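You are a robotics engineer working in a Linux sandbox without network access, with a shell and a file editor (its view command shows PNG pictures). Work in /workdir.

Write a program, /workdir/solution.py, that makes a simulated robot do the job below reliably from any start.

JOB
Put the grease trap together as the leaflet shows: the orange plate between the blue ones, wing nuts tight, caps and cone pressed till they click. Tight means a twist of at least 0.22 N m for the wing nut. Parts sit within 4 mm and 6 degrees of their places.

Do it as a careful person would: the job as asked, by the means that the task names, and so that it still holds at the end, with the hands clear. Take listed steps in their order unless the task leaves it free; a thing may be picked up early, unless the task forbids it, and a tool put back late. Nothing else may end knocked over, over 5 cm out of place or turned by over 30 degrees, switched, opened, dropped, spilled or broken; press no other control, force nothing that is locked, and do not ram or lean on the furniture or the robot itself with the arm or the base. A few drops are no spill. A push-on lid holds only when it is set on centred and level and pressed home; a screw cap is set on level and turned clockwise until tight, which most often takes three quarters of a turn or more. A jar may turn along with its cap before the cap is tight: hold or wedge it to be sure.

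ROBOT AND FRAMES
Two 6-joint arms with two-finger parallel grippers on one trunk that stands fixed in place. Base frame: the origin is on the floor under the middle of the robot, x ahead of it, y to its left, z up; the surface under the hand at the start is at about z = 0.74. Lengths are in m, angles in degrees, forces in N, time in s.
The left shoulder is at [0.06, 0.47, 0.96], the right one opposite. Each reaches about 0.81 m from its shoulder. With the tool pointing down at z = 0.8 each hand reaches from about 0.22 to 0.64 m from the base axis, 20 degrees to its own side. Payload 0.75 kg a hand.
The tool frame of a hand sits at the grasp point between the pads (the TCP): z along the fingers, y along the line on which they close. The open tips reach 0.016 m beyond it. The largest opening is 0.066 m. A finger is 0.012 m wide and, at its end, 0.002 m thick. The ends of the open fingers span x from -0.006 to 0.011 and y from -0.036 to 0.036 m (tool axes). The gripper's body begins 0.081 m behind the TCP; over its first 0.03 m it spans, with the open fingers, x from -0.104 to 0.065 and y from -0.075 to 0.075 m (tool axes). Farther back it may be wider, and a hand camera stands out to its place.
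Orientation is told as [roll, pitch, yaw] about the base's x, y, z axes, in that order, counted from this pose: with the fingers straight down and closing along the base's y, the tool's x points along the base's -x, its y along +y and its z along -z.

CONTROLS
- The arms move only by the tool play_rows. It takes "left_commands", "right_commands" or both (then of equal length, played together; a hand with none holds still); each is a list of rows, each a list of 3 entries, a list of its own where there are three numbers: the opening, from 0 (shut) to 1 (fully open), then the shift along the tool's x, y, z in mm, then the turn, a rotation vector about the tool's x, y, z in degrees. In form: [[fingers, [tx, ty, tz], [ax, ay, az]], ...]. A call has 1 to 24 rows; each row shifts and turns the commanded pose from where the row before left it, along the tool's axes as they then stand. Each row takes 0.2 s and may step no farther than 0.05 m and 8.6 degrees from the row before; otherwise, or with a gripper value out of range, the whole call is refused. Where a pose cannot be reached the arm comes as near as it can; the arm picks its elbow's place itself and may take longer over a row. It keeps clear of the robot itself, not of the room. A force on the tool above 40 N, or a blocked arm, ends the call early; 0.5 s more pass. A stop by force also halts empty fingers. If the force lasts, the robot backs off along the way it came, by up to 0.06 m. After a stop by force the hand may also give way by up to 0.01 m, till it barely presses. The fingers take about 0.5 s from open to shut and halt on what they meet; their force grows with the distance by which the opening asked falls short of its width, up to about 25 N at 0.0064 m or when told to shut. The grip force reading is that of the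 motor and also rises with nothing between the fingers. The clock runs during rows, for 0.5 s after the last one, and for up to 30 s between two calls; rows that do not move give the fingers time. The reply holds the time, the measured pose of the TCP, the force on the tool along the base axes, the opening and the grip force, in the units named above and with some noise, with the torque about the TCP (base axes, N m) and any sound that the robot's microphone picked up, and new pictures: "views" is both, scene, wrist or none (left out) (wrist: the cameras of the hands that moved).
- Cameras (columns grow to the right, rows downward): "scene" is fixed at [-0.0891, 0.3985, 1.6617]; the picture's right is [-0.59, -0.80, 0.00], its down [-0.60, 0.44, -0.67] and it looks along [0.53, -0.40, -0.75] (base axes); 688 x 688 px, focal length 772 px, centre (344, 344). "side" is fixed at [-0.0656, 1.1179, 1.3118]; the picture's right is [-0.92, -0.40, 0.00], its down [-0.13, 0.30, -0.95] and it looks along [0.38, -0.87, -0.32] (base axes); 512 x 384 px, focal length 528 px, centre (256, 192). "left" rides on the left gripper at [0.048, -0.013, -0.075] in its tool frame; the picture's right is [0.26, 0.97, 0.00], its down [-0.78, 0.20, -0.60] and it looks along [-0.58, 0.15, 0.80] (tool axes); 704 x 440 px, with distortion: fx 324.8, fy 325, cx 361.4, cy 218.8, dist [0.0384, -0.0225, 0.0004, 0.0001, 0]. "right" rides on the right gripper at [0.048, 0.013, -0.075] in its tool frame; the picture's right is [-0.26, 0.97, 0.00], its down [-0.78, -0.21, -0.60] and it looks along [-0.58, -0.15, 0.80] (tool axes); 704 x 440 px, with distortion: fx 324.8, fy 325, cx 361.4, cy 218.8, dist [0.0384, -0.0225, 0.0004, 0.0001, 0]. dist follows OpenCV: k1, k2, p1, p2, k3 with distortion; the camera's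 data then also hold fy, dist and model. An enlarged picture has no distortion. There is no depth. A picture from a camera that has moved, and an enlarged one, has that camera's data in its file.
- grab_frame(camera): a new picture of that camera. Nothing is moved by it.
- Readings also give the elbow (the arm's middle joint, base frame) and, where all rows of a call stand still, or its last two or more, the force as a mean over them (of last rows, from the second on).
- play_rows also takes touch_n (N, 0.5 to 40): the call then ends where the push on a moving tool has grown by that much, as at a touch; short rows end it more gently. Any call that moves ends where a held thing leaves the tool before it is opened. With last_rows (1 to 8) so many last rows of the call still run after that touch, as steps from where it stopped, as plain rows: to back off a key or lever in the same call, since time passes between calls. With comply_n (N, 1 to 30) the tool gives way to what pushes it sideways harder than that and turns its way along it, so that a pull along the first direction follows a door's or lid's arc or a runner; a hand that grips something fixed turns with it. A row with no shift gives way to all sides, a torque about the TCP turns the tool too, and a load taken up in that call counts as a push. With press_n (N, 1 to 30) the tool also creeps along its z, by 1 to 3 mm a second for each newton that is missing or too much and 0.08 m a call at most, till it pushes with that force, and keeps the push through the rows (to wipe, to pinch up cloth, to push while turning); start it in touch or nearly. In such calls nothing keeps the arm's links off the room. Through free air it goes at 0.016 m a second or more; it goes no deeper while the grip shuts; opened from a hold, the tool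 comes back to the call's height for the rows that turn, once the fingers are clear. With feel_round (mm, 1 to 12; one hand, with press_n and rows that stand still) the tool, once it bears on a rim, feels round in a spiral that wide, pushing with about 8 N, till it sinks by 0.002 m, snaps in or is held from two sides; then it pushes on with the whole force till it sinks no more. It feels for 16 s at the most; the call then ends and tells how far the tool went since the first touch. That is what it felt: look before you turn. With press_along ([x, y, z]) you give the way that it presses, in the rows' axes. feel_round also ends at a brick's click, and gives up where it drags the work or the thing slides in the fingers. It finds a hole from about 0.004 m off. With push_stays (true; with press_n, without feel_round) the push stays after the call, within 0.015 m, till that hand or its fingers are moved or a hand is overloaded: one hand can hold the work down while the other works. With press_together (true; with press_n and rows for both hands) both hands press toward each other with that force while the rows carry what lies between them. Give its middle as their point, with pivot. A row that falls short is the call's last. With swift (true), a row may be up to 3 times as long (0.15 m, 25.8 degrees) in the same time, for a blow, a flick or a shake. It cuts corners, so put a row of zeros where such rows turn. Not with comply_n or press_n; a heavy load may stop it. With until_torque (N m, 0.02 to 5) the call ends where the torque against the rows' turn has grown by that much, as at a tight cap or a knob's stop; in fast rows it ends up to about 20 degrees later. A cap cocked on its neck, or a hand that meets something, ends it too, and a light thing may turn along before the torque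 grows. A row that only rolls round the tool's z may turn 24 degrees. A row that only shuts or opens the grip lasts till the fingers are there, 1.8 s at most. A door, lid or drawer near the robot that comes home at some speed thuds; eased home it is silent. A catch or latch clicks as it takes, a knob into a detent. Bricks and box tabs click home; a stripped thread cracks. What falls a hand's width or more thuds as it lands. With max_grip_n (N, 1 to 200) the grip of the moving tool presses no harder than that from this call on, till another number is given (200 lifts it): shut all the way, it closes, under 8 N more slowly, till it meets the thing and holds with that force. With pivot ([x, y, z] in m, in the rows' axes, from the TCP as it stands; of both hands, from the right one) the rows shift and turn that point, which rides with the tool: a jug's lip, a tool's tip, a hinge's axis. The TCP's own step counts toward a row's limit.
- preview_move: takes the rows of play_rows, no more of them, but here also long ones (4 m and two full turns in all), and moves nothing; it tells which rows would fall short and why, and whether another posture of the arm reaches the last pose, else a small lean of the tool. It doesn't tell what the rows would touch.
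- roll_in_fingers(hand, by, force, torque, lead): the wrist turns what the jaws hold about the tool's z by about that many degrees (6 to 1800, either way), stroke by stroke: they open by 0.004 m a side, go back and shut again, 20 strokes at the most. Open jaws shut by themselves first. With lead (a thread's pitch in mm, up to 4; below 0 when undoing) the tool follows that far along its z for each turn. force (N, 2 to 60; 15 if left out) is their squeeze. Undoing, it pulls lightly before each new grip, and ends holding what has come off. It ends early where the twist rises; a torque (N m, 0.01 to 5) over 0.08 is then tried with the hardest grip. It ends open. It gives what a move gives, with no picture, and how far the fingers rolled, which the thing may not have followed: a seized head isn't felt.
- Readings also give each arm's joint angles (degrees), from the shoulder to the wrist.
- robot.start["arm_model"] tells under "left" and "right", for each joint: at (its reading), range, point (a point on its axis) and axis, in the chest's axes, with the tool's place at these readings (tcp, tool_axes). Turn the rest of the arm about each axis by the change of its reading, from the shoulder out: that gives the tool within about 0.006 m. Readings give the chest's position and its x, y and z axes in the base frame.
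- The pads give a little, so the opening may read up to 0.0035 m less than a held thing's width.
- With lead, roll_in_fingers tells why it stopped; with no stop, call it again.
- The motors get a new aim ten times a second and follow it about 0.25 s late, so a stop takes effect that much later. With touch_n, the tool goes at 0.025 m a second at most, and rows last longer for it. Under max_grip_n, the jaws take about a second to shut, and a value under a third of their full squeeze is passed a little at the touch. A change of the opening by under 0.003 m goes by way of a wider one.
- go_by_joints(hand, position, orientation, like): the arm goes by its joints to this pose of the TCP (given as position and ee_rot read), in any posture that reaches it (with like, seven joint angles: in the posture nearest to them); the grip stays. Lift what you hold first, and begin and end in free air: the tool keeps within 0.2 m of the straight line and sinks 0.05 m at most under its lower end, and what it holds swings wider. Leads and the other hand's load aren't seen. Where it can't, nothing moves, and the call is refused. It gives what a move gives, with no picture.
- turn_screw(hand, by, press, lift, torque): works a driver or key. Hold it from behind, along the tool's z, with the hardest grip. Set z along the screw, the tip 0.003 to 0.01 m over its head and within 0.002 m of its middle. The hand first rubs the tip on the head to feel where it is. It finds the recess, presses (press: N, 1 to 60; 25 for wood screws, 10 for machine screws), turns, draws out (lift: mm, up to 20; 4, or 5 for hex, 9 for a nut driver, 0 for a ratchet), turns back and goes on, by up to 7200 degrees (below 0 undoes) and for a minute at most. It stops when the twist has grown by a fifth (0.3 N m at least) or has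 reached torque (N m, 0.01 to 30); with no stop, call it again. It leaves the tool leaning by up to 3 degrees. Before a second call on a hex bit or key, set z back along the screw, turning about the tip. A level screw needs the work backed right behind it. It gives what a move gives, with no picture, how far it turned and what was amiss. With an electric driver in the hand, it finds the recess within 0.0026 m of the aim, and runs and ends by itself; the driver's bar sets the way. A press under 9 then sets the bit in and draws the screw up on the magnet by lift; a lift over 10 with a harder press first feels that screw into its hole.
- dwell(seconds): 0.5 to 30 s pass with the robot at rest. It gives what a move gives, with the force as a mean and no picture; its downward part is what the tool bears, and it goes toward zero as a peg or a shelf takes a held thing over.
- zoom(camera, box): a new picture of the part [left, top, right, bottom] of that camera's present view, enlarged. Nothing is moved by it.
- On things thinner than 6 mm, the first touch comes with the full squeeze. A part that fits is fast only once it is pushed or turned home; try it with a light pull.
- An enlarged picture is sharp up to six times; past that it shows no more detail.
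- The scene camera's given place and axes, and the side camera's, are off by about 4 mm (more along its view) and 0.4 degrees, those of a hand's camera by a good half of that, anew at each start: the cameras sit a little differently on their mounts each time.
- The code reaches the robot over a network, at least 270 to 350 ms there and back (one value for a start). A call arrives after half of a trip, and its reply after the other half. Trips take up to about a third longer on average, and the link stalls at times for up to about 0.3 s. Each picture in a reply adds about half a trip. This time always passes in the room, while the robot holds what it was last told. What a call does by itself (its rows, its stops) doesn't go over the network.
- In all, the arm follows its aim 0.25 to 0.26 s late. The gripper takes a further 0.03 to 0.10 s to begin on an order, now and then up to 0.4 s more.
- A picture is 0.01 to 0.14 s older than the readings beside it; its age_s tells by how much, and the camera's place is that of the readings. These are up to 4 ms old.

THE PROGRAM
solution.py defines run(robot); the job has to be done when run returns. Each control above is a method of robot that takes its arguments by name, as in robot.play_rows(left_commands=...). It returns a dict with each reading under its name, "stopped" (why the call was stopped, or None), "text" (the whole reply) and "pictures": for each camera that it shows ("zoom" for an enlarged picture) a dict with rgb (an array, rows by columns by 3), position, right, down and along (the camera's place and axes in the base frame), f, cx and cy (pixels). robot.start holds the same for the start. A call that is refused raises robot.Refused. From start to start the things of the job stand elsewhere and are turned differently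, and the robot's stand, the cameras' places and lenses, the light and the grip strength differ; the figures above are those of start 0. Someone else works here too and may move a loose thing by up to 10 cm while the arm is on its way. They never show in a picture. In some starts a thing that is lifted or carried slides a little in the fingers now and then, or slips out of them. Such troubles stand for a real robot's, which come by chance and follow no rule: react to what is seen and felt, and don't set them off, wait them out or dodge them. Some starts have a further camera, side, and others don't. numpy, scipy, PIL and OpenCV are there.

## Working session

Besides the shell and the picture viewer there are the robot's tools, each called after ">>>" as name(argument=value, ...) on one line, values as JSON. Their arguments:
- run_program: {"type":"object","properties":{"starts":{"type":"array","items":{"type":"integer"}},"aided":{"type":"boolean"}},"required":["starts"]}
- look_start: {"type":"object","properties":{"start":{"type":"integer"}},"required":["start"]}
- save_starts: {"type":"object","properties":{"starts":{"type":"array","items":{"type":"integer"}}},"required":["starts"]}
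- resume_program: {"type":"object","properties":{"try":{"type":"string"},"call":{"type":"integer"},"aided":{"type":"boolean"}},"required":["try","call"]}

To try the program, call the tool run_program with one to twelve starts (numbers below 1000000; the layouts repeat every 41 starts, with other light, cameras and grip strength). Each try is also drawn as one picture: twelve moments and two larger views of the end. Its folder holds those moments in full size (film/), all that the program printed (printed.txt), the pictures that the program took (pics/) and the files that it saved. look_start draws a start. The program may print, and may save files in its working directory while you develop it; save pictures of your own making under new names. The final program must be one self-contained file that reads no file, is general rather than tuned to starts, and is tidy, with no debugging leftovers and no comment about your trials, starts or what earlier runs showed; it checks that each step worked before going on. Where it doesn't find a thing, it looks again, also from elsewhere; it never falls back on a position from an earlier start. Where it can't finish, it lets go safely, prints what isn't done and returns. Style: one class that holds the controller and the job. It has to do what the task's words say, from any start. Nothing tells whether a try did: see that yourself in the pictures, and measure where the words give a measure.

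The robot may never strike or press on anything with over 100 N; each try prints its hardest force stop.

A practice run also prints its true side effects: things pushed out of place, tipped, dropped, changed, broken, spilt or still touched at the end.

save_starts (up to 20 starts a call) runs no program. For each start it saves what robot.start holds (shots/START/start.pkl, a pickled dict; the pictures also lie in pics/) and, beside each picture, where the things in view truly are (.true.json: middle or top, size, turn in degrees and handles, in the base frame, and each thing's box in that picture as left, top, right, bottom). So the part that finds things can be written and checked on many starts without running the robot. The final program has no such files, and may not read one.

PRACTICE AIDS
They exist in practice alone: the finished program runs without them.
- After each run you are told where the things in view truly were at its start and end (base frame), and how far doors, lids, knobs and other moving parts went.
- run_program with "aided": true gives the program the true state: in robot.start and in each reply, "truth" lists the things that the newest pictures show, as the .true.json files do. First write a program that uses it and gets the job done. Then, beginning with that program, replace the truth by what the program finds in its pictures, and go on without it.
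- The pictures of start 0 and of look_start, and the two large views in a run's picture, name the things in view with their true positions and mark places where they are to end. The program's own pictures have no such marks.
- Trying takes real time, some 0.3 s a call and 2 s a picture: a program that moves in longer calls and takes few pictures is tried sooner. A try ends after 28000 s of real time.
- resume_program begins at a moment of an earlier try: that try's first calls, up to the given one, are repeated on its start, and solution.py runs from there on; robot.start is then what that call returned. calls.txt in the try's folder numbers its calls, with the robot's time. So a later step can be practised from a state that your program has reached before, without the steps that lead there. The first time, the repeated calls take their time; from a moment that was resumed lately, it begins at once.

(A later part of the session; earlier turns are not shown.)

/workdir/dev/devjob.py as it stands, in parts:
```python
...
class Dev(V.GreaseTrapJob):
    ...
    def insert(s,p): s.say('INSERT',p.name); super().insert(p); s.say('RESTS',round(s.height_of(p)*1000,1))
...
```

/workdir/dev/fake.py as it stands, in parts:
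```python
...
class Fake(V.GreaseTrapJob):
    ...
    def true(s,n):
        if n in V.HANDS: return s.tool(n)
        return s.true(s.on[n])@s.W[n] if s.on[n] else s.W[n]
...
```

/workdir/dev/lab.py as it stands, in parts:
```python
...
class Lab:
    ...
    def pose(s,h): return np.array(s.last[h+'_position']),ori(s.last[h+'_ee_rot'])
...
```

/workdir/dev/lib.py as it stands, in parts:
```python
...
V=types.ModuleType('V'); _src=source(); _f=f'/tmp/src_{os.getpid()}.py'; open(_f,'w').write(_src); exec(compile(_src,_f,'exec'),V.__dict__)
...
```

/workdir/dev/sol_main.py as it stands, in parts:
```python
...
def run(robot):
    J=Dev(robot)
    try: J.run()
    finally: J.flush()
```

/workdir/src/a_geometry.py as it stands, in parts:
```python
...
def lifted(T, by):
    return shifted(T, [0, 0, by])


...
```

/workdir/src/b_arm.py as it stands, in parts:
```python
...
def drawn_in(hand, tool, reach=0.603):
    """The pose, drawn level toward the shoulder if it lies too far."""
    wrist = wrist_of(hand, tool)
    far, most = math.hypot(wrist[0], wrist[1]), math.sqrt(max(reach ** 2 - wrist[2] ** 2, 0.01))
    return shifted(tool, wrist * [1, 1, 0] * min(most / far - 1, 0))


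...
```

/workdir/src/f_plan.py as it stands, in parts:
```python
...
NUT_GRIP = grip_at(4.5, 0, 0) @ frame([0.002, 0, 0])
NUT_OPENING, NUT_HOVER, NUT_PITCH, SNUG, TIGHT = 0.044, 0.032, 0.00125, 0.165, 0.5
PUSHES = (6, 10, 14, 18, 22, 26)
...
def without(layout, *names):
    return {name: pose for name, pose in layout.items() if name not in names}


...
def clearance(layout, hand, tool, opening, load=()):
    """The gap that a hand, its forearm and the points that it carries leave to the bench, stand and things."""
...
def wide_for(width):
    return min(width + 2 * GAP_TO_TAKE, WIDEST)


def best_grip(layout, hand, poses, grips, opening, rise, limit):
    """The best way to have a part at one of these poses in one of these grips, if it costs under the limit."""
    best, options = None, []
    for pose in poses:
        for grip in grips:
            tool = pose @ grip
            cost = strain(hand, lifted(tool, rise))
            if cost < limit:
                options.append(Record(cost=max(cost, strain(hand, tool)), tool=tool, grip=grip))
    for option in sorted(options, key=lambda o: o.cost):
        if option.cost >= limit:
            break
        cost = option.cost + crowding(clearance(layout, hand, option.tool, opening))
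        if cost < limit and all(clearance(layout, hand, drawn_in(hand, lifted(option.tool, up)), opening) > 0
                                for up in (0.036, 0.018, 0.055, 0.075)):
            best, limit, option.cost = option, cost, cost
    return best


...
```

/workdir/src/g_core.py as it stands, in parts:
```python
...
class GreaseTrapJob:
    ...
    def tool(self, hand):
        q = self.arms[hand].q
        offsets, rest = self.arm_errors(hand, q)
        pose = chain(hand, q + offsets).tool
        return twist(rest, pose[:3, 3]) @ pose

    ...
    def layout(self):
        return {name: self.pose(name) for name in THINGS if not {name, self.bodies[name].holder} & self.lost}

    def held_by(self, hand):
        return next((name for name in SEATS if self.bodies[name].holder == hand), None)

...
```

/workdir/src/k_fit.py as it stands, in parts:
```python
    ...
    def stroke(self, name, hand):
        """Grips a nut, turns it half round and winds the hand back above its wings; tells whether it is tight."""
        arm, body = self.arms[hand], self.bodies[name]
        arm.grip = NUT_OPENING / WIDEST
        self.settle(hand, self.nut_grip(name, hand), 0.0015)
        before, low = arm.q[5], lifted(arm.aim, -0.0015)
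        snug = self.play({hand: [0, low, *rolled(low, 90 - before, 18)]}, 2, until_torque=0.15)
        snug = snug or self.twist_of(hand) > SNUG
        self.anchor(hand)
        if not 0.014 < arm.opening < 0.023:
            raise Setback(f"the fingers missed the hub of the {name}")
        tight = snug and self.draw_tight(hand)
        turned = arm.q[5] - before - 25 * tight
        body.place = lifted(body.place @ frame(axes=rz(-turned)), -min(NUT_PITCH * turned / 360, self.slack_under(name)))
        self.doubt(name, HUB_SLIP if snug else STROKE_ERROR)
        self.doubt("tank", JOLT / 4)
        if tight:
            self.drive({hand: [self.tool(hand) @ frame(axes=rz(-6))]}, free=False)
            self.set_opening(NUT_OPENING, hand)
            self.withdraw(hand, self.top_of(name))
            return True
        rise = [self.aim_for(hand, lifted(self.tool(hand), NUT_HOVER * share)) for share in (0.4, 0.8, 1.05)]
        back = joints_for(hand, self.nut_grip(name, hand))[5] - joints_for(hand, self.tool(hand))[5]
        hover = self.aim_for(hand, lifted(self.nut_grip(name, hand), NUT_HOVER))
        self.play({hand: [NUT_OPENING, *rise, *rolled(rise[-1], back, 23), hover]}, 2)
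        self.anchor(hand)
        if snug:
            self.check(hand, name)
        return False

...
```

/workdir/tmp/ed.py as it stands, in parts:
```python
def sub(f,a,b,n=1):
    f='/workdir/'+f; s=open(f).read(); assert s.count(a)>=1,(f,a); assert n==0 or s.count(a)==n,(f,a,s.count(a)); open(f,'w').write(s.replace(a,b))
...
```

```bash
cd /workdir && sed -n 715,860p runs/035_start64/log.txt | cut -c1-220
```

```text
[473 t928 r1132]  drive l  3 to [0.47 0.27 0.79] miss [-0.95 -0.09 -0.79] [0.2 0.3 0.2] F [-1.1 -0.3  3.1] op 33.0 
[474 t929 r1134]  drive l  3 to [0.47 0.27 0.76] miss [ 1.1  -0.93  1.04] [-0.2 -0.3  0. ] F [ 1.9 -2.   3.1] op 33.0 
[475 t930 r1135]  drive l  1 to [0.47 0.27 0.76] miss [ 0.87 -0.84  0.81] [-0.1 -0.4  0. ] F [ 0.4 -1.1  2.4] op 33.0 
[476 t932 r1136]  drive l  1 to [0.47 0.27 0.76] miss [-1.49  0.44 -1.1 ] [ 0.2  0.4 -0. ] F [-5.7  2.7  2.8] op 33.0 
[477 t933 r1136]  drive l  1 to [0.47 0.27 0.76] miss [-1.09  0.26 -1.09] [ 0.2  0.3 -0.2] F [ 0.8 -1.3 -3.7] op 33.0 
[478 t934 r1138]  drive l  1 to [0.47 0.27 0.76] miss [ 2.03 -0.69  0.3 ] [-0.3 -0.5 -0.3] F [ 9.4 -5.4 -5.2] op 33.0 
[479 t935 r1139]  opening 0 [17.9]
[480 t938 r1140]  drive l  5 to [0.47 0.27 0.8 ] miss [-0.77  0.97 -0.81] [ 0.1  0.  -0. ] F [ 0.3 -1.  -5.6] op 17.9 {'rest': 2}
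[481 t938 r1142] picture v091_left.jpg
[481 t938 r1143]    rack       ok  m0.85 n141 s1 step [-0.05  0.05  0.05] [0.1  0.11 0.13] 
[481 t938 r1143]    nut in     ok  m0.82 n174 s2 step [-0.28 -0.08  0.08] [ 0.44 -0.32  0.88] 
[481 t938 r1143] INSERT nut in
[482 t944 r1149]  drive l 19 to [0.39 0.17 0.91] miss [1.31 0.83 3.12] [0.2 0.1 0.2] F [-8.   7.3 -1.3] op 17.9 {'rest': 2}
[483 t944 r1150] picture v092_left.jpg
[483 t944 r1151]    lid        ok  m0.75 n163 s2 step [0.87 0.56 0.82] [-0.42 -0.15  0.1 ] 
[483 t944 r1151]    rack       ok  m0.84 n463 s2 step [ 0.73 -0.71  1.19] [ 0.21 -0.06 -0.18] 
[483 t944 r1151]    nut in     ok  m0.74 n174 s1 step [ 0.13  0.01 -0.26] [-0.3  -0.03  0.1 ] 
[484 t944 r1154] picture v093_scene.jpg
[484 t944 r1154]    tank       ok  m0.80 n44 s1 step [-0.03 -0.29 -0.06] [-0.02 -0.02  0.28] 
[485 t944 r1156] picture v094_left.jpg
[485 t944 r1157]    nut in     ok  m0.74 n169 s0 step [ 0.05  0.04 -0.04] [-0.03  0.    0.06] 
[486 t949 r1158]  drive l  1 to [0.38 0.17 0.91] miss [1.37 0.58 1.49] [-0.3 -0.2  0.2] F [ 7.8 -7.2 -0.9] op 17.9 
[487 t949 r1160] picture v095_scene.jpg
[487 t949 r1160]    tank       ok  m0.83 n40 s1 step [ 0.1  -0.25 -0.1 ] [-0.05 -0.02  0.09] 
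[488 t949 r1162] picture v096_left.jpg
[488 t949 r1163]    nut in     ok  m0.74 n169 s1 step [ 0.01 -0.04 -0.07] [ 0.03 -0.06  0.17] 
[489 t952 r1164]  drive l  1 to [0.38 0.17 0.91] miss [-0.05 -0.41  1.26] [-0.2 -0.3  0. ] F [ 2.5 -1.1  4.3] op 17.9 
[490 t953 r1165]  drive l  1 to [0.38 0.17 0.9 ] miss [-0.64 -0.12 -1.74] [0.3 0.2 0. ] F [-5.5  3.   0.3] op 17.9 
[491 t954 r1166]  drive l  1 to [0.38 0.17 0.9 ] miss [-0.64 -0.22  0.56] [ 0.3  0.2 -0.1] F [ 5.2 -3.4 -2. ] op 17.9 
[492 t961 r1174]   !! play_rows stopped in row 4 (left hand): it sank and bears again, or is held from two sides; the commanded pose is now the measured one {'the left tool went since the first touch': [-0.0027, 0.0027, 
[492 t961 r1174] PRESS 5 height 8.3 clicked {'cap'} [-1.3  -0.2   0.6  -0.09 -0.21  0.01]
[494 t962 r1178] picture v097_left.jpg
[494 t962 r1178]    nut in     ok  m0.65 n167 s8 step [ 0.29 -0.18 -0.23] [0.25 0.07 0.26] 
[494 t962 r1178] RESTS 8.1
[495 t966 r1183]  drive l 11 to [0.38 0.17 0.89] miss [-1.   1.   1.8] [-0.  -0.   0.6] F [-12.2  10.2   5.6] op 17.9 {'free': False}
[496 t967 r1185]  drive l  1 to [0.38 0.17 0.89] miss [-0.21 -0.01 -0.12] [ 0.1  0.1 -0. ] F [ 1.  -1.3  2. ] op 17.9 {'free': False}
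[497 t969 r1186]  opening 27.0 [26.8]
[498 t971 r1188]  drive l  6 to [0.38 0.17 0.92] miss [-0.19 -0.18 -2.4 ] [-0.1 -0.1 -0.2] F [ 0.3  0.  -5.1] op 26.8 
[499 t973 r1189]  drive l  3 to [0.38 0.17 0.94] miss [ 0.7   0.62 -0.2 ] [ 0.2 -0.4  0.1] F [ 0.6  0.8 -5.7] op 65.8 {'rest': 2}
[500 t973 r1191] picture v098_left.jpg
[500 t973 r1191]    lid        ok  m0.75 n715 s2 step [ 0.13 -1.4   0.22] [-0.3  -0.25 -0.17] 
[500 t973 r1192]    nut in     ok  m0.69 n141 s3 step [-0.01 -0.4   0.24] [ 0.8  -0.46 -0.65] 
[501 t975 r1193] CHECKPOINT tighten nut in
[501 t975 r1193] TIGHTEN nut in
[503 t986 r1199]  drive l 38 to [0.38 0.17 0.92] miss [-0.72 -2.57  0.1 ] [-0.2  0.2 -0.4] F [ 1.7 -1.8  2.5] op 65.8 {'rest': 2}
[504 t986 r1201] picture v099_left.jpg
[504 t986 r1201]    tank       BAD m0.85 n12 s1 step [-1.25 -0.06 -0.13] [-0.03  0.04  0.11] 
[504 t986 r1201]    lid        ok  m0.74 n301 s3 step [-1.78  0.87  0.11] [-0.14 -0.04 -0.05] 
[504 t986 r1202]    rack       ok  m0.81 n658 s2 step [-0.94  0.37  0.72] [ 0.08 -0.08  0.05] 
[504 t986 r1202]    nut in     ok  m0.73 n165 s4 step [ 0.01  0.16 -0.02] [-0.27 -0.15  0.44] 
[505 t989 r1203]  drive l  4 to [0.38 0.17 0.88] miss [-0.33 -0.02  2.51] [-0.1 -0.5  0.1] F [ 1.4 -1.9  2.9] op 43.9 
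[506 t995 r1210]  stroke q6 89.0 twist 0.08 T [-0.25 -0.02  0.07] F [-2.9  2.2  4.9] op 18.0 at [379.12 172.06 885.38]
[507 t999 r1213]  stroke q6 -90.5 twist -0.05 T [ 0.09  0.   -0.05] F [-3.1  3.1 -2.9] op 43.6 at [377.75 172.46 912.63]
[508 t999 r1214] picture v100_left.jpg
[508 t999 r1214]    tank       BAD m0.84 n13 s1 step [-1.08 -0.22 -0.17] [-0.04  0.05  0.13] 
[508 t999 r1215]    lid        ok  m0.69 n258 s1 step [-1.46  0.29 -0.06] [-0.08 -0.05  0.  ] 
[508 t999 r1215]    rack       ok  m0.79 n394 s1 step [-0.85  0.83  0.17] [ 0.02 -0.05  0.17] 
[508 t999 r1215]    nut in     ok  m0.73 n170 s1 step [ 0.1   0.1  -0.17] [-0.01  0.05  2.17] 
[509 t1002 r1217]  drive l  3 to [0.38 0.17 0.88] miss [-0.87 -0.88 -0.31] [ 0.1  0.  -0.3] F [ 1.  -1.5  3.3] op 43.6 
[510 t1007 r1223]  stroke q6 89.4 twist 0.04 T [-0.1  -0.13  0.03] F [-4.   4.7  4.2] op 17.6 at [379.93 173.14 882.27]
[511 t1012 r1227]  stroke q6 -90.0 twist 0.01 T [0.03 0.16 0.02] F [-2.6  0.4 -3. ] op 43.7 at [374.79 170.86 908.89]
[512 t1013 r1229]  drive l  3 to [0.38 0.17 0.88] miss [ 0.56 -0.28 -0.16] [-0.  -0.1  0.1] F [ 1.4 -1.7  3.2] op 43.7 
[513 t1018 r1235]  stroke q6 89.2 twist 0.08 T [0.14 0.4  0.11] F [ 1.1 -2.3  9. ] op 37.8 at [379.37 171.84 882.38]
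[513 t1018 r1235] SETBACK the fingers missed the hub of the nut in
[514 t1019 r1237] CHECKPOINT setback
[514 t1019 r1237] RECOVER
[515 t1020 r1239]  drive l  1 to [0.38 0.17 0.88] miss [ 0.  -0.1 -0.2] [0. 0. 0.] F [ 5.9 -4.8  3.1] op 37.8 {'free': False}
[516 t1022 r1240]  opening 45.8 [45.9]
[517 t1024 r1242]  drive l  5 to [0.38 0.17 0.91] miss [-1.08  0.78 -1.72] [ 0.3  0.3 -0. ] F [-0.1 -0.1 -5.7] op 45.9 
[518 t1025 r1243]  drive l  3 to [0.38 0.17 0.93] miss [-0.47  0.27 -1.08] [-0.  -0.1  0.1] F [-0.3  0.6 -5.2] op 66.1 {'rest': 2}
[519 t1027 r1244] CHECKPOINT tighten nut in
[519 t1027 r1244] TIGHTEN nut in
[521 t1038 r1251]  drive l 42 to [0.38 0.17 0.92] miss [ 0.98 -1.12  3.11] [-0.3 -0.1  0.4] F [ 2.  -1.3  3.7] op 66.1 {'rest': 2}
[522 t1038 r1253] picture v101_left.jpg
[522 t1038 r1253]    tank       BAD m0.87 n13 s0 step [-0.48  0.17 -0.17] [-0.02  0.03  0.04] 
[522 t1038 r1253]    lid        ok  m0.72 n261 s0 step [-0.49  0.41  0.01] [-0.04 -0.05 -0.01] 
[522 t1038 r1254]    rack       ok  m0.80 n615 s2 step [-0.93  0.22  0.37] [ 0.03 -0.06  0.03] 
[522 t1038 r1254]    nut in     BAD m0.37 n177 s6 step [-0.2  -0.26  0.36] [-0.07  0.04 -4.43] 
[522 t1038 r1254] SETBACK not where it was: nut in
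[523 t1041 r1256] CHECKPOINT setback
[523 t1041 r1256] RECOVER
[524 t1042 r1257]  drive l  1 to [0.38 0.17 0.92] miss [-0.  -0.3 -0.3] [-0.  -0.  -0.2] F [ 0.9 -1.2 -1.9] op 66.1 {'free': False}
[525 t1044 r1258]  opening 74.1 [66.1]
[526 t1046 r1260]  drive l  5 to [0.38 0.17 0.94] miss [-1.13  0.88 -2.6 ] [ 0.2  0.3 -0.1] F [ 0.2 -0.3 -5.1] op 66.1 
[527 t1047 r1261]  drive l  3 to [0.38 0.17 0.97] miss [-0.21 -0.04 -0.16] [-0.2 -0.2 -0.2] F [ 0.3 -0.6 -4.9] op 66.1 {'rest': 2}
[527 t1047 r1261] FIND {'nut in'}
[529 t1055 r1266]  drive l 27 to [0.25 0.54 0.96] miss [-0.12  0.37  3.03] [ 0.3 -0.9  0.1] F [1.2 0.6 3.5] op 66.1 {'rest': 2}
[530 t1055 r1268] picture v102_scene.jpg
[530 t1055 r1268]    tank       ok  m0.72 n158 s2 step [-0.02  0.35  0.08] [-0.1  -0.05  0.08] 
[530 t1055 r1269]    rack       ok  m0.83 n336 s3 step [-0.12 -0.28 -0.33] [ 0.01 -0.04  0.02] 
[530 t1055 r1269]    lid        ok  m0.71 n421 s3 step [0.42 0.21 0.39] [-0.1  -0.05  0.  ] 
[531 t1055 r1272] picture v103_scene.jpg
[532 t1055 r1286] picture v104_scene.jpg
[532 t1055 r1286]    nut in     ok  m0.75 n285 s0 step [-0.38 -1.62  1.03] [-0.17 -0.13 -0.41] 
[533 t1072 r1292]  drive l 22 to [0.34 0.21 1.  ] miss [-0.78 -1.25 -2.35] [ 0.2  0.3 -0.1] F [-6.1  6.4 -2.5] op 66.1 {'rest': 2}
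[534 t1072 r1295] picture v105_left.jpg
[534 t1072 r1295]    lid        ok  m0.75 n492 s1 step [0.71 0.2  0.36] [0.06 0.01 0.07] 
[534 t1072 r1295]    rack       ok  m0.83 n621 s1 step [ 0.5  -0.65  0.13] [-0.02 -0.01 -0.1 ] 
[534 t1072 r1295]    nut in     ok  m0.69 n96 s5 step [ 0.92  8.36 -2.74] [-0.06  0.54  0.03] 
[534 t1072 r1295] TAKE nut in left tilt 0 cost 1.3
[535 t1076 r1298]  drive l  5 to [0.38 0.17 0.95] miss [ 0.1   0.26 -1.44] [ 0.   0.3 -0.1] F [-4.3  4.9 -0.2] op 66.1 {'rest': 2}
[536 t1076 r1300] picture v106_left.jpg
[536 t1076 r1300]    lid        ok  m0.78 n355 s1 step [-0.1  -0.02  0.27] [-0.09 -0.14 -0.13] 
[536 t1076 r1301]    rack       ok  m0.82 n452 s0 step [-0.33  0.36  0.26] [0.06 0.06 0.06] 
[536 t1076 r1301]    nut in     ok  m0.64 n141 s4 step [ 0.85 -0.72 -1.41] [0.01 0.16 0.08] 
[537 t1079 r1303] CHECKPOINT tighten nut in
[537 t1079 r1303] TIGHTEN nut in
[538 t1081 r1305]  drive l  3 to [0.38 0.17 0.92] miss [ 0.31 -1.29  1.35] [-0.2  0.   0.2] F [ 1.8 -1.3  2.2] op 66.1 {'rest': 2}
[539 t1081 r1307] picture v107_left.jpg
[539 t1081 r1307]    lid        ok  m0.79 n283 s0 step [ 0.28 -0.08 -0.07] [ 0.03 -0.02  0.02] 
[539 t1081 r1308]    rack       ok  m0.83 n391 s0 step [-0.02 -0.03  0.04] [0.01 0.08 0.01] 
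[539 t1081 r1308]    nut in     ok  m0.64 n163 s1 step [-0.4  -0.29 -0.39] [-0.08 -0.04 -0.  ] 
[540 t1084 r1310]  drive l  4 to [0.38 0.17 0.88] miss [0.16 0.51 0.52] [-0.  -0.1 -0. ] F [ 0.6 -0.7  3.7] op 43.7 
[541 t1087 r1315]  stroke q6 89.6 twist 0.05 T [-0.01  0.04  0.05] F [-2.1  1.1 12. ] op 17.9 at [378.67 170.71 883.74]
[542 t1091 r1320]  stroke q6 -90.1 twist 0.02 T [0.1  0.01 0.02] F [ 5.  -4.8 -0.9] op 43.5 at [379.56 171.67 911.4 ]
[543 t1091 r1322] picture v108_left.jpg
[543 t1091 r1322]    tank       BAD m0.90 n13 s1 step [-0.69 -0.62 -0.2 ] [-0.06  0.03  0.11] 
[543 t1091 r1323]    lid        ok  m0.71 n267 s1 step [-0.87 -0.25 -0.35] [-0.06 -0.05 -0.02] 
[543 t1091 r1323]    rack       ok  m0.79 n402 s1 step [-0.69  0.86  0.16] [ 0.03 -0.02  0.12] 
[543 t1091 r1323]    nut in     ok  m0.72 n166 s3 step [ 0.19 -0.15 -0.93] [-0.08 -0.38  0.98] 
[544 t1094 r1326]  drive l  3 to [0.38 0.17 0.88] miss [ 0.42 -1.33  0.25] [ 0.   0.1 -0.3] F [ 1.4 -0.6  2.6] op 43.5 
[545 t1099 r1333]  stroke q6 89.1 twist 0.06 T [0.1  0.24 0.08] F [-0.8  0.3  6.6] op 17.6 at [380.06 172.75 882.31]
[546 t1103 r1337]  stroke q6 -90.9 twist -0.01 T [0.06 0.06 0.  ] F [ 0.9 -0.8 -3.2] op 43.8 at [377.33 175.13 908.89]
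[547 t1105 r1339]  drive l  3 to [0.38 0.17 0.88] miss [-0.36 -0.5  -0.35] [ 0.1  0.2 -0.1] F [ 0.3 -0.2  2.7] op 43.8 
[548 t1111 r1348]  stroke q6 89.2 twist 0.07 T [-0.19 -0.01  0.07] F [-0.7  0.6  5.6] op 17.8 at [380.04 172.26 881.81]
[549 t1115 r1350]  stroke q6 -90.9 twist -0.01 T [-0.05 -0.16 -0.02] F [-1.   0.  -3.5] op 43.9 at [377.45 174.55 908.53]
[550 t1115 r1352] picture v109_left.jpg
[550 t1115 r1352]    tank       BAD m0.86 n15 s0 step [-0.37 -0.32 -0.17] [-0.04  0.02  0.08] 
[550 t1115 r1352]    lid        ok  m0.70 n245 s0 step [-0.54 -0.02 -0.22] [-0.05 -0.05  0.01] 
[550 t1115 r1353]    rack       ok  m0.79 n392 s0 step [-0.67  0.71  0.05] [-0.01 -0.02  0.13] 
[550 t1115 r1353]    nut in     ok  m0.72 n172 s1 step [ 0.24 -0.13 -0.01] [0.22 0.03 1.23] 
[551 t1118 r1355]  drive l  3 to [0.38 0.17 0.88] miss [-0.22  0.8   0.24] [-0.1 -0.3  0.1] F [ 1.7 -0.6  3.9] op 43.9 
[552 t1122 r1360]  stroke q6 89.4 twist 0.12 T [0.01 0.32 0.14] F [ 3.7 -4.9  8.3] op 17.8 at [379.39 171.83 883.08]
[553 t1126 r1363]  stroke q6 -90.2 twist -0.04 T [-0.02 -0.16 -0.05] F [-2.7  2.1 -3.2] op 43.8 at [378.2  173.54 911.92]
[554 t1128 r1365]  drive l  3 to [0.38 0.17 0.88] miss [-0.08 -0.62  0.79] [-0.1 -0.1 -0. ] F [ 0.8 -1.2  3.7] op 43.8 
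[555 t1133 r1371]  stroke q6 89.1 twist 0.11 T [0.07 0.32 0.13] F [ 2.9 -2.7  9. ] op 17.8 at [379.75 172.72 883.31]
[556 t1137 r1374]  stroke q6 -90.3 twist -0.03 T [-0.02 -0.11 -0.04] F [-1.4  2.4 -2.7] op 43.8 at [377.69 174.02 910.87]
[557 t1137 r1376] picture v110_left.jpg
[557 t1137 r1376]    tank       BAD m0.85 n15 s0 step [-0.57 -0.32 -0.09] [-0.03  0.04  0.1 ] 
[557 t1137 r1377]    lid        ok  m0.69 n250 s0 step [-0.51  0.03 -0.21] [-0.03 -0.07  0.14] 
[557 t1137 r1377]    rack       ok  m0.79 n396 s0 step [-0.6   0.31 -0.26] [-0.03  0.01  0.08] 
[557 t1137 r1377]    nut in     ok  m0.72 n160 s2 step [ 0.2   0.1  -0.33] [-0.09 -0.31 -1.06] 
[558 t1140 r1379]  drive l  3 to [0.38 0.17 0.88] miss [-0.07 -0.06  0.49] [-0.1  0.2  0.2] F [ 0.5 -1.5  3.5] op 43.8 
[559 t1147 r1387]  stroke q6 89.4 twist 0.10 T [0.   0.3  0.12] F [ 0.9 -1.7  8.8] op 17.7 at [380.04 172.63 883.26]
[560 t1151 r1390]  stroke q6 -90.1 twist -0.01 T [ 0.    0.05 -0.01] F [ 0.3  0.3 -2.7] op 43.5 at [377.54 174.53 909.29]
[561 t1153 r1391]  drive l  3 to [0.38 0.17 0.88] miss [ 0.13  0.66 -1.18] [ 0.2 -0.1 -0.1] F [ 0.6 -1.6  4.5] op 43.5 
```

```bash
cd /workdir && cat dev/fake.py && cat tmp/ed.py
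```

```text
"""Kinematic stand-in for the robot: tests the planning and the job logic offline."""
import sys; sys.path.insert(0,'/workdir/dev'); sys.path.insert(0,'/workdir/tmp')
from lib import *
import lays,os
class Rob:
    class Refused(Exception): pass
class Fake(V.GreaseTrapJob):
    def __init__(s,st,seed=0,nudge=0.,slip=0.):
        r=Rob(); r.start=pickle.load(open(f'/workdir/shots/{st}/start.pkl','rb'))
        s.rng=np.random.default_rng(seed*1000+st); s.t=0; s.calls=0; s.log=[]; s.W=lays.layout(st); s.on={n:None for n in s.W}
        for n in V.RACKED: s.put(n,s.W[n],'rack')
        xt,yt=s.W['tank'][:2,3]; s.B=np.array([[xt-.29,yt-.70],[xt+.12,yt+.70]]); s.nudge,s.slip=nudge,slip; s.warned=set(); s.tag=f'{st}_{seed}'; s.turns={}
        super().__init__(r)
        for a in s.arms.values(): a.mount_known=True
    def put(s,n,T,on=None): s.W[n]=V.inv(s.true(on))@T if on else T; s.on[n]=on
    def true(s,n):
        if n in V.HANDS: return s.tool(n)
        return s.true(s.on[n])@s.W[n] if s.on[n] else s.W[n]
    def truths(s): return {n:s.true(n) for n in s.W}
    def say(s,*a): s.log.append(' '.join(map(str,a)))
    def warn(s,w):
        if w not in s.warned: s.warned.add(w); s.say('<<'+w+'>>')
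    def call(s,c,**a): s.t+=1; s.calls+=1; return {}
    def anchor(s,h): pass
    def go(s,h,T): s.note_pose(h,T); s.arms[h].aim=T
    def drive(s,paths,rest=1,free=True,push=None):
        if push is not None: return s.note_sound('snap')
        n=max(map(len,paths.values())); s.t+=(n+rest)*.2+1.0*(n//24+1); s.calls+=n//24+1
        for k in range(n):
            for h,p in paths.items():
                T=p[min(k,len(p)-1)]; U=V.drawn_in(h,T)
                if V.distance(T,U)>.003: s.warn(f'reach {h} {s.doing} {V.distance(T,U)*1000:.0f}')
                s.go(h,U); a=s.arms[h]; held=[m for m in s.W if s.on[m]==h]
                if not held and not s.pinch: a.opening=a.grip*V.WIDEST
                if free and k%2==0 and not s.pinch:
                    L=V.without(s.truths(),*held,s.doing.split(':')[-1])
                    if V.clearance(L,h,U,a.opening)<-.002: s.warn(f'touch {h} {s.doing} '+str([m for m in L if V.clearance({m:L[m]},h,U,a.opening)<-.002][:3])+f' op{a.opening*1000:.0f}')
                    if n>6:
                        c=lambda h:np.vstack([V.surface(q,V.ConvexHull(q).simplices,.03) for q in s.robot_pieces(h)])
                        if V.distance(s.tool('left'),s.tool('right'))<.45 and k%4==0 and V.cKDTree(c('left')).query(c('right'))[0].min()<.015: s.warn(f'arms {s.doing}')
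                if free and held and n>6 and s.rng.random()<s.slip/n:
                    s.drop(held[0]); a.opening=0; raise V.Setback('the held thing left the tool')
        if s.pinch: s.put('tank',V.level_pose([s.tool(h)[:3,3] for h in V.HANDS],[s.pinch[h] for h in V.HANDS]))
    pinch=None; doing=''
    def scatter(s,n,at,lo,hi,rest=np.eye(4)):
        for k in range(400):
            a=s.rng.uniform(0,6.3); T=V.frame([*(at[:2,3]+s.rng.uniform(lo,hi+k*.0005)*np.array([np.cos(a),np.sin(a)])),V.BENCH],V.rz(V.heading(at)+s.rng.uniform(-20,20)))@rest
            p=V.apply(T,V.shape_of(n).cloud)
            if (p[:,:2]>s.B[0]+.01).all() and (p[:,:2]<s.B[1]+[.1,0]).all() and V.gap_to({m:U for m,U in s.truths().items() if m!=n and s.on[m]!=n},p,.01)>0 and not (np.abs(V.apply(V.inv(s.true('tank')),T[:3,3])[:2])<[.14,.08]).all()*(n!='tank'): return s.put(n,T)
    def drop(s,n):
        R=[np.eye(4)]+V.tumbled(n); k=1 if n in V.RACKED else 0 if n=='lid' else s.rng.integers(2) if n=='basket' else s.rng.integers(len(R)); s.say(f'*drop {n} {k}*'); s.scatter(n,s.true(n),0,.03,V.frame(axes=V.rz(s.rng.uniform(0,360)))@R[k])
    def set_opening(s,o,*hands):
        s.t+=1.6; s.calls+=1
        if o==0 and len(hands)==2: s.pinch={h:(V.inv(s.true('tank'))@s.tool(h))[:3,3] for h in hands}
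        elif o: s.pinch=None
        for h in hands:
            a=s.arms[h]; a.grip=min(o/V.WIDEST,1); a.opening=min(o,V.WIDEST)
            if o==0 and s.pinch: a.opening=.0027
            if o==0 and not s.pinch and V.distance(s.true(s.p.name)@s.p.grip,s.tool(h))<.006: s.put(s.p.name,s.true(s.p.name),h); a.opening=s.p.family.width
            for m in s.W:
                if o and s.on[m]==h:
                    s.put(m,V.lifted(s.true(m),-s.p.drop*(s.p.place is not None)),V.SEATS[m].host if s.p.place is not None else None)
                    if s.p.place is not None and m not in V.NUTS: s.W[m]=V.SEATS[m].places[0]
    def picture(s,camera,points=None): s.t+=.5; s.calls+=1; s.pics+=1
    pics=0
    def measure(s,view,camera,name,slack=None):
        T=s.true(name); ok=V.distance(T,s.pose(name))<.015
        b=s.bodies[name]
        if ok:
            T=T@V.twist(s.rng.standard_normal(6)*[.0003,.0003,.0001,.001,.001,.003],np.zeros(3))
            b.place=V.inv(s.pose(b.holder))@T if b.holder else T
        return V.Record(good=ok,count=200,match=.8 if ok else .05)
    def find_lost(s):
        for c in s.viewpoints(): break
        for n in sorted(s.lost,key=V.THINGS.index):
            h=s.on[n] if s.on[n] in s.W else None
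            s.add(n,s.W[n] if h else s.true(n),V.FIND_ERROR,h)
        sought,s.lost=s.lost,set(); s.t+=5
        for n in sought:
            if n in s.fallen: s.examine(n)
    def survey(s): s.find_lost(); s.bench=s.B.copy(); s.t+=25; s.tight()
    def tight(s):
        s.bench+=[[.01,.03],[-.045,-.03]]
        if os.environ.get('TIGHT'): y=np.concatenate([V.apply(T,V.shape_of(n).points)[:,1] for n,T in s.truths().items()]); s.bench[:,1]=y.min()-.01,y.max()+.01
    def take(s,p):
        s.p=p; s.doing='take:'+p.name
        if s.rng.random()<s.nudge and not s.on[p.name]: s.scatter(p.name,s.true(p.name),.05,.1); s.say(f'*nudge {p.name}*')
        s.say(f"{'' if p.place is not None else '>'}{p.name}:{p.hand[0]}{round(180-V.lean_of(p.goal@p.grip))}"); super().take(p)
    def deliver(s,p): s.doing='put:'+p.name; super().deliver(p)
    def haul(s,p):
        s.doing='haul:tank'
        if s.rng.random()<s.nudge: s.scatter('tank',s.true('tank'),.05,.1); s.say('*nudge tank*')
        s.say(f'HAUL{p.way[-1][:2,3].round(3)}@{s.t:.0f}'); super().haul(p)
    def lower(s,h,goal,depth,step=.003):
        to=-depth if depth==.011 else 0; n=int((s.tool(h)[2,3]-goal[2,3]-to)/step)+2
        s.go(h,V.lifted(goal,to)); s.t+=1.25*n; s.calls+=n; return to
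    def press(s,h,f): s.go(h,s.over_seat(s.plan,.008*(s.plan.name in V.NUTS))); s.t+=14
    def stroke(s,n,h):
        s.doing='turn:'+n; s.arms[h].grip=V.NUT_OPENING/V.WIDEST; s.settle(h,s.nut_grip(n,h)); s.t+=9; s.calls+=3; s.turns[n]=s.turns.get(n,0)+1
        s.put(n,V.lifted(s.true(n),-.0005)@V.frame(axes=V.rz(-170)),'tank'); s.measure(None,h,n); s.go(h,V.lifted(s.tool(h),.032)); return s.turns[n]>=12
    def advance(s):
        try: super().advance()
        except V.Setback as e:
            s.say(f'[{e}]')
            if 'left the tool' not in str(e) and 'not where' not in str(e):
                s.bad+=1
                if s.bad==1: pickle.dump({k:v for k,v in s.__dict__.items() if k not in('robot','lenses')},open(f'/workdir/tmp/fk/{s.tag}.pkl','wb'))
                if s.bad>2: raise RuntimeError('stop')
            raise
    bad=0
    def travel(s,h,goal): s.last=(h,s.tool(h),goal); super().travel(h,goal)
def one(a):
    import io,contextlib,traceback
    t0=time.time(); J=Fake(*a)
    with contextlib.redirect_stdout(io.StringIO()):
        try: J.run()
        except RuntimeError: pass
        except Exception: J.say(traceback.format_exc())
    ok=len(J.seated)==11
    print(f"{a[0]}/{a[1]} {'ok' if ok else 'FAIL'} t{J.t:.0f} c{J.calls} p{J.pics} cpu{time.time()-t0:.0f}",' '.join(J.log)[:900] if not ok or '-v' in sys.argv else ' '.join(l for l in J.log if l[0] in '<>[*H'),flush=True)
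    return ok,J.t
if __name__=='__main__':
    from multiprocessing import Pool
    seed,nudge,slip=int(sys.argv[1]),float(sys.argv[2]),float(sys.argv[3]); sts=[int(x) for x in sys.argv[4:] if x!='-v'] or range(41)
    r=np.array(Pool(int(os.environ.get("P",2))).map(one,[(st,seed,nudge,slip) for st in sts],1)); print('ok',r[:,0].sum(),'of',len(r),'mean time',r[r[:,0]>0,1].mean())
def sub(f,a,b,n=1):
    f='/workdir/'+f; s=open(f).read(); assert s.count(a)>=1,(f,a); assert n==0 or s.count(a)==n,(f,a,s.count(a)); open(f,'w').write(s.replace(a,b))
def between(f,a,b,new):
    """replace from the start of a up to the start of b (None = end)"""
    f='/workdir/'+f; s=open(f).read(); assert s.count(a)==1,(f,a,s.count(a)); i=s.index(a); j=len(s) if b is None else s.index(b,i+1); open(f,'w').write(s[:i]+new+s[j:])
```

```bash
cd /workdir && export OMP_NUM_THREADS=1 && time P=1 python dev/fake.py 0 0 0 23 -v 2>&1 | tail -40 | cut -c1-200
```

```text
23/0 ok t1323 c614 p112 cpu14 >pipe:r35 >cap:r10 >nut in:l10 >nut out:r0 >cone:r0 >vent:r10 HAUL[0.38 0.02]@296 basket:l0 baffle in:l10 baffle out:l28 weir:l20 pipe:r10 cap:r0 lid:r20 nut in:l0 nut ou
ok 1.0 of 1 mean time 1322.6000000000001
real	0m14.673s
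user	0m14.357s
sys	0m0.176s
```

```bash
cd /workdir && export OMP_NUM_THREADS=1 && time P=2 python dev/fake.py 0 0 0 -v 2>&1 > tmp/fk0.txt; grep -c ok tmp/fk0.txt; grep -o "^[0-9]*/0\|<<[^>]*>>" tmp/fk0.txt | tr '\n' ' '
```

```text
42
1/0 0/0 2/0 3/0 5/0 4/0 6/0 7/0 8/0 9/0 10/0 11/0 12/0 13/0 14/0 15/0 16/0 17/0 18/0 19/0 20/0 21/0 22/0 23/0 <<touch right take:vent ['lid'] op50>> 24/0 25/0 <<touch right take:vent ['lid'] op50>> 26/0 27/0 28/0 <<touch right take:vent ['lid'] op50>> 29/0 30/0 31/0 32/0 33/0 34/0 35/0 36/0 37/0 38/0 39/0 40/0 
real	5m45.156s
user	11m13.524s
sys	0m0.332s
```

```bash
cd /workdir && export OMP_NUM_THREADS=1 && grep "^2[358]/0" tmp/fk0.txt && cat > tmp/t23.py <<'E'
import sys; sys.path.insert(0,'/workdir/dev')
from fake import *
class F(Fake):
    def take(s,p):
        if p.name=='vent':
            L=V.without(s.layout(),'vent'); g=s.pose('vent')@p.grip
            print('vent at',s.pose('vent')[:3,3].round(3),'tool',g[:3,3].round(3),g[:3,2].round(2),'cost',p.cost,'tank',s.pose('tank')[:3,3].round(3))
            print([round(V.clearance(L,p.hand,V.drawn_in(p.hand,V.lifted(g,u)),V.wide_for(p.family.span))*1000,1) for u in np.arange(0,.1,.006)])
            print([round(V.clearance(L,p.hand,V.drawn_in(p.hand,V.lifted(g,u)),V.WIDEST)*1000,1) for u in np.arange(0,.1,.006)])
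        super().take(p)
    def warn(s,w):
        if w not in s.warned: print(w,s.tool('right')[:3,3].round(3),s.held_by('right'),V.clearance({'lid':s.true('lid')},'right',s.tool('right'),s.arms['right'].opening))
        super().warn(w)
for st in (23,25,28): F(st).run()
E
python tmp/t23.py
```

```text
23/0 ok t1323 c614 p112 cpu19 >pipe:r35 >cap:r10 >nut in:l10 >nut out:r0 >cone:r0 >vent:r10 HAUL[0.38 0.02]@296 basket:l0 baffle in:l10 baffle out:l28 weir:l20 pipe:r10 cap:r0 lid:r20 nut in:l0 nut out:r0 cone:r35 vent:r35 <<touch right take:vent ['lid'] op50>>
25/0 ok t1388 c628 p112 cpu20 >pipe:r49 >cap:r20 >nut in:l10 >nut out:r0 >cone:r0 >vent:r0 HAUL[0.38 0.02]@333 basket:l0 baffle in:l10 baffle out:l28 weir:l20 pipe:r10 cap:r20 lid:r10 nut in:l0 nut out:r0 cone:r35 vent:r35 <<touch right take:vent ['lid'] op50>>
28/0 ok t1323 c615 p112 cpu17 >basket:l0 >pipe:r10 >cap:r20 >nut in:l28 >nut out:r0 >cone:r0 HAUL[0.38 0.02]@300 basket:l0 baffle in:l28 baffle out:l28 weir:l20 pipe:r10 cap:r0 lid:r10 nut in:l0 nut out:r0 cone:r35 vent:r35 <<touch right take:vent ['lid'] op50>>
vent at [ 0.41 -0.13  0.74] tool [ 0.41 -0.13  0.76] [ 0.02  0.17 -0.98] cost 0.4607118186696147 tank [0.54 0.05 0.74]
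[np.float64(7.5), np.float64(11.1), np.float64(13.2), np.float64(13.5), np.float64(15.4), np.float64(18.7), np.float64(22.9), 30.0, 30.0, 30.0, 30.0, 30.0, 30.0, 30.0, 30.0, 30.0, 30.0]
[np.float64(7.5), np.float64(11.1), np.float64(13.2), np.float64(13.5), np.float64(15.4), np.float64(18.7), np.float64(22.9), np.float64(24.3), 30.0, 30.0, 30.0, 30.0, 30.0, 30.0, 30.0, 30.0, 30.0]
vent at [ 0.3  -0.16  0.74] tool [ 0.3  -0.17  0.76] [-0.15  0.55 -0.82] cost 4.584061772247315 tank [0.38 0.02 0.74]
[np.float64(-0.1), np.float64(-4.0), np.float64(-4.7), np.float64(-0.0), np.float64(2.4), np.float64(7.4), np.float64(8.2), np.float64(8.6), np.float64(7.6), np.float64(5.6), np.float64(5.9), np.float64(5.4), np.float64(4.4), np.float64(2.1), np.float64(1.3), np.float64(-0.5), np.float64(-1.9)]
[np.float64(-0.1), np.float64(-4.0), np.float64(-4.7), np.float64(-0.0), np.float64(2.4), np.float64(7.4), np.float64(8.2), np.float64(7.6), np.float64(5.6), np.float64(3.5), np.float64(3.8), np.float64(3.5), np.float64(2.3), np.float64(0.1), np.float64(-0.8), np.float64(-2.3), np.float64(-1.8)]
touch right take:vent ['lid'] op50 [ 0.3  -0.17  0.77] None -0.0023838583434372543
The grease trap is put together.
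vent at [ 0.42 -0.17  0.74] tool [ 0.43 -0.17  0.76] [ 0. -0. -1.] cost 0.10580564449336212 tank [0.54 0.05 0.74]
[np.float64(8.6), np.float64(8.7), np.float64(10.4), np.float64(11.5), np.float64(13.2), np.float64(16.4), np.float64(20.4), 30.0, 30.0, 30.0, 30.0, 30.0, 30.0, 30.0, 30.0, 30.0, 30.0]
[np.float64(8.6), np.float64(8.7), np.float64(10.4), np.float64(11.5), np.float64(13.2), np.float64(16.4), np.float64(19.6), np.float64(19.7), np.float64(20.9), np.float64(23.2), 30.0, 30.0, 30.0, 30.0, 30.0, 30.0, 30.0]
vent at [ 0.29 -0.16  0.74] tool [ 0.3  -0.17  0.76] [-0.15  0.55 -0.82] cost 4.5080223649538365 tank [0.38 0.02 0.74]
[np.float64(1.1), np.float64(-4.2), np.float64(-5.2), np.float64(0.2), np.float64(3.9), np.float64(7.8), np.float64(7.4), np.float64(7.5), np.float64(8.3), np.float64(7.9), np.float64(8.1), np.float64(7.4), np.float64(6.4), np.float64(4.4), np.float64(3.4), np.float64(1.7), np.float64(-0.2)]
[np.float64(1.1), np.float64(-4.2), np.float64(-5.2), np.float64(0.2), np.float64(3.9), np.float64(7.8), np.float64(7.4), np.float64(7.5), np.float64(6.4), np.float64(5.9), np.float64(6.1), np.float64(5.5), np.float64(4.7), np.float64(2.2), np.float64(1.3), np.float64(-0.3), np.float64(-1.6)]
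touch right take:vent ['lid'] op50 [ 0.3  -0.17  0.77] None -0.002358786036591557
The grease trap is put together.
vent at [ 0.31 -0.16  0.74] tool [ 0.31 -0.17  0.76] [-0.18  0.55 -0.82] cost 4.202817581277216 tank [0.38 0.02 0.74]
[np.float64(1.4), np.float64(-4.6), np.float64(-4.6), np.float64(0.3), np.float64(4.5), np.float64(8.8), np.float64(10.2), np.float64(9.9), np.float64(6.6), np.float64(5.9), np.float64(6.9), np.float64(5.5), np.float64(4.6), np.float64(3.7), np.float64(3.0), np.float64(1.6), np.float64(-0.1)]
[np.float64(1.4), np.float64(-4.6), np.float64(-4.6), np.float64(0.3), np.float64(4.5), np.float64(8.8), np.float64(7.9), np.float64(7.6), np.float64(4.3), np.float64(3.4), np.float64(4.3), np.float64(3.0), np.float64(1.2), np.float64(0.8), np.float64(-1.0), np.float64(-0.8), np.float64(-2.0)]
touch right take:vent ['lid'] op50 [ 0.31 -0.17  0.77] None -0.00219767642139719
The grease trap is put together.
```

```bash
cd /workdir && cp -r src tmp/src_ctx10a && cd tmp && python - <<'E'
from ed import *
sub('src/f_plan.py','for up in (0.036, 0.018, 0.055, 0.075)):','for up in (0.036, 0.018, 0.055, 0.075, 0.009, 0.027)):')
sub('src/f_plan.py','0.044, 0.032, 0.00125','0.044, 0.04, 0.00125')
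sub('src/k_fit.py','for share in (0.4, 0.8, 1.05)]','for share in (0.3, 0.65, 1, 1.05)]')
E
cd .. && export OMP_NUM_THREADS=1 && time P=2 python dev/fake.py 0 0 0 -v 2>&1 > tmp/fk0.txt; tail -1 tmp/fk0.txt; grep -o "^[0-9]*/0 FAIL\|<<[^>]*>>" tmp/fk0.txt | tr '\n' ' '; grep "^2[358]/0" tmp/fk0.txt; awk 'length>122 {print FILENAME": "FNR": "length}' src/*.py
```

```text
ok 41.0 of 41 mean time 1307.6426829268291
23/0 ok t1310 c611 p112 cpu18 >pipe:r35 >cap:r10 >nut in:l10 >nut out:r0 >cone:r0 >vent:r10 HAUL[0.38 0.02]@296 basket:l0 baffle in:l10 baffle out:l28 weir:l20 pipe:r10 cap:r0 lid:r20 nut in:l0 nut out:r0 cone:r35 vent:r35
25/0 ok t1378 c626 p112 cpu17 >pipe:r49 >cap:r20 >nut in:l10 >nut out:r0 >cone:r0 >vent:r0 HAUL[0.38 0.02]@333 basket:l0 baffle in:l10 baffle out:l28 weir:l20 pipe:r10 cap:r20 lid:r10 nut in:l0 nut out:r0 cone:r35 vent:r35
28/0 ok t1306 c612 p112 cpu20 >basket:l0 >pipe:r10 >cap:r20 >nut in:l28 >nut out:r0 >cone:r0 HAUL[0.38 0.02]@300 basket:l0 baffle in:l28 baffle out:l28 weir:l20 pipe:r10 cap:r0 lid:r10 nut in:l0 nut out:r0 cone:r35 vent:r35
src/d_parts.py: 58: 124
src/d_parts.py: 63: 123
src/e_vision.py: 171: 126
src/e_where.py: 143: 123
src/f_plan.py: 64: 124
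src/f_plan.py: 66: 130
src/f_plan.py: 72: 131
src/f_plan.py: 280: 130
src/f_plan.py: 299: 126
src/f_plan.py: 309: 124
src/i_find.py: 82: 132
src/i_find.py: 83: 126
src/j_handle.py: 120: 123
src/k_fit.py: 93: 125
real	6m10.572s
user	12m3.961s
sys	0m0.296s
```

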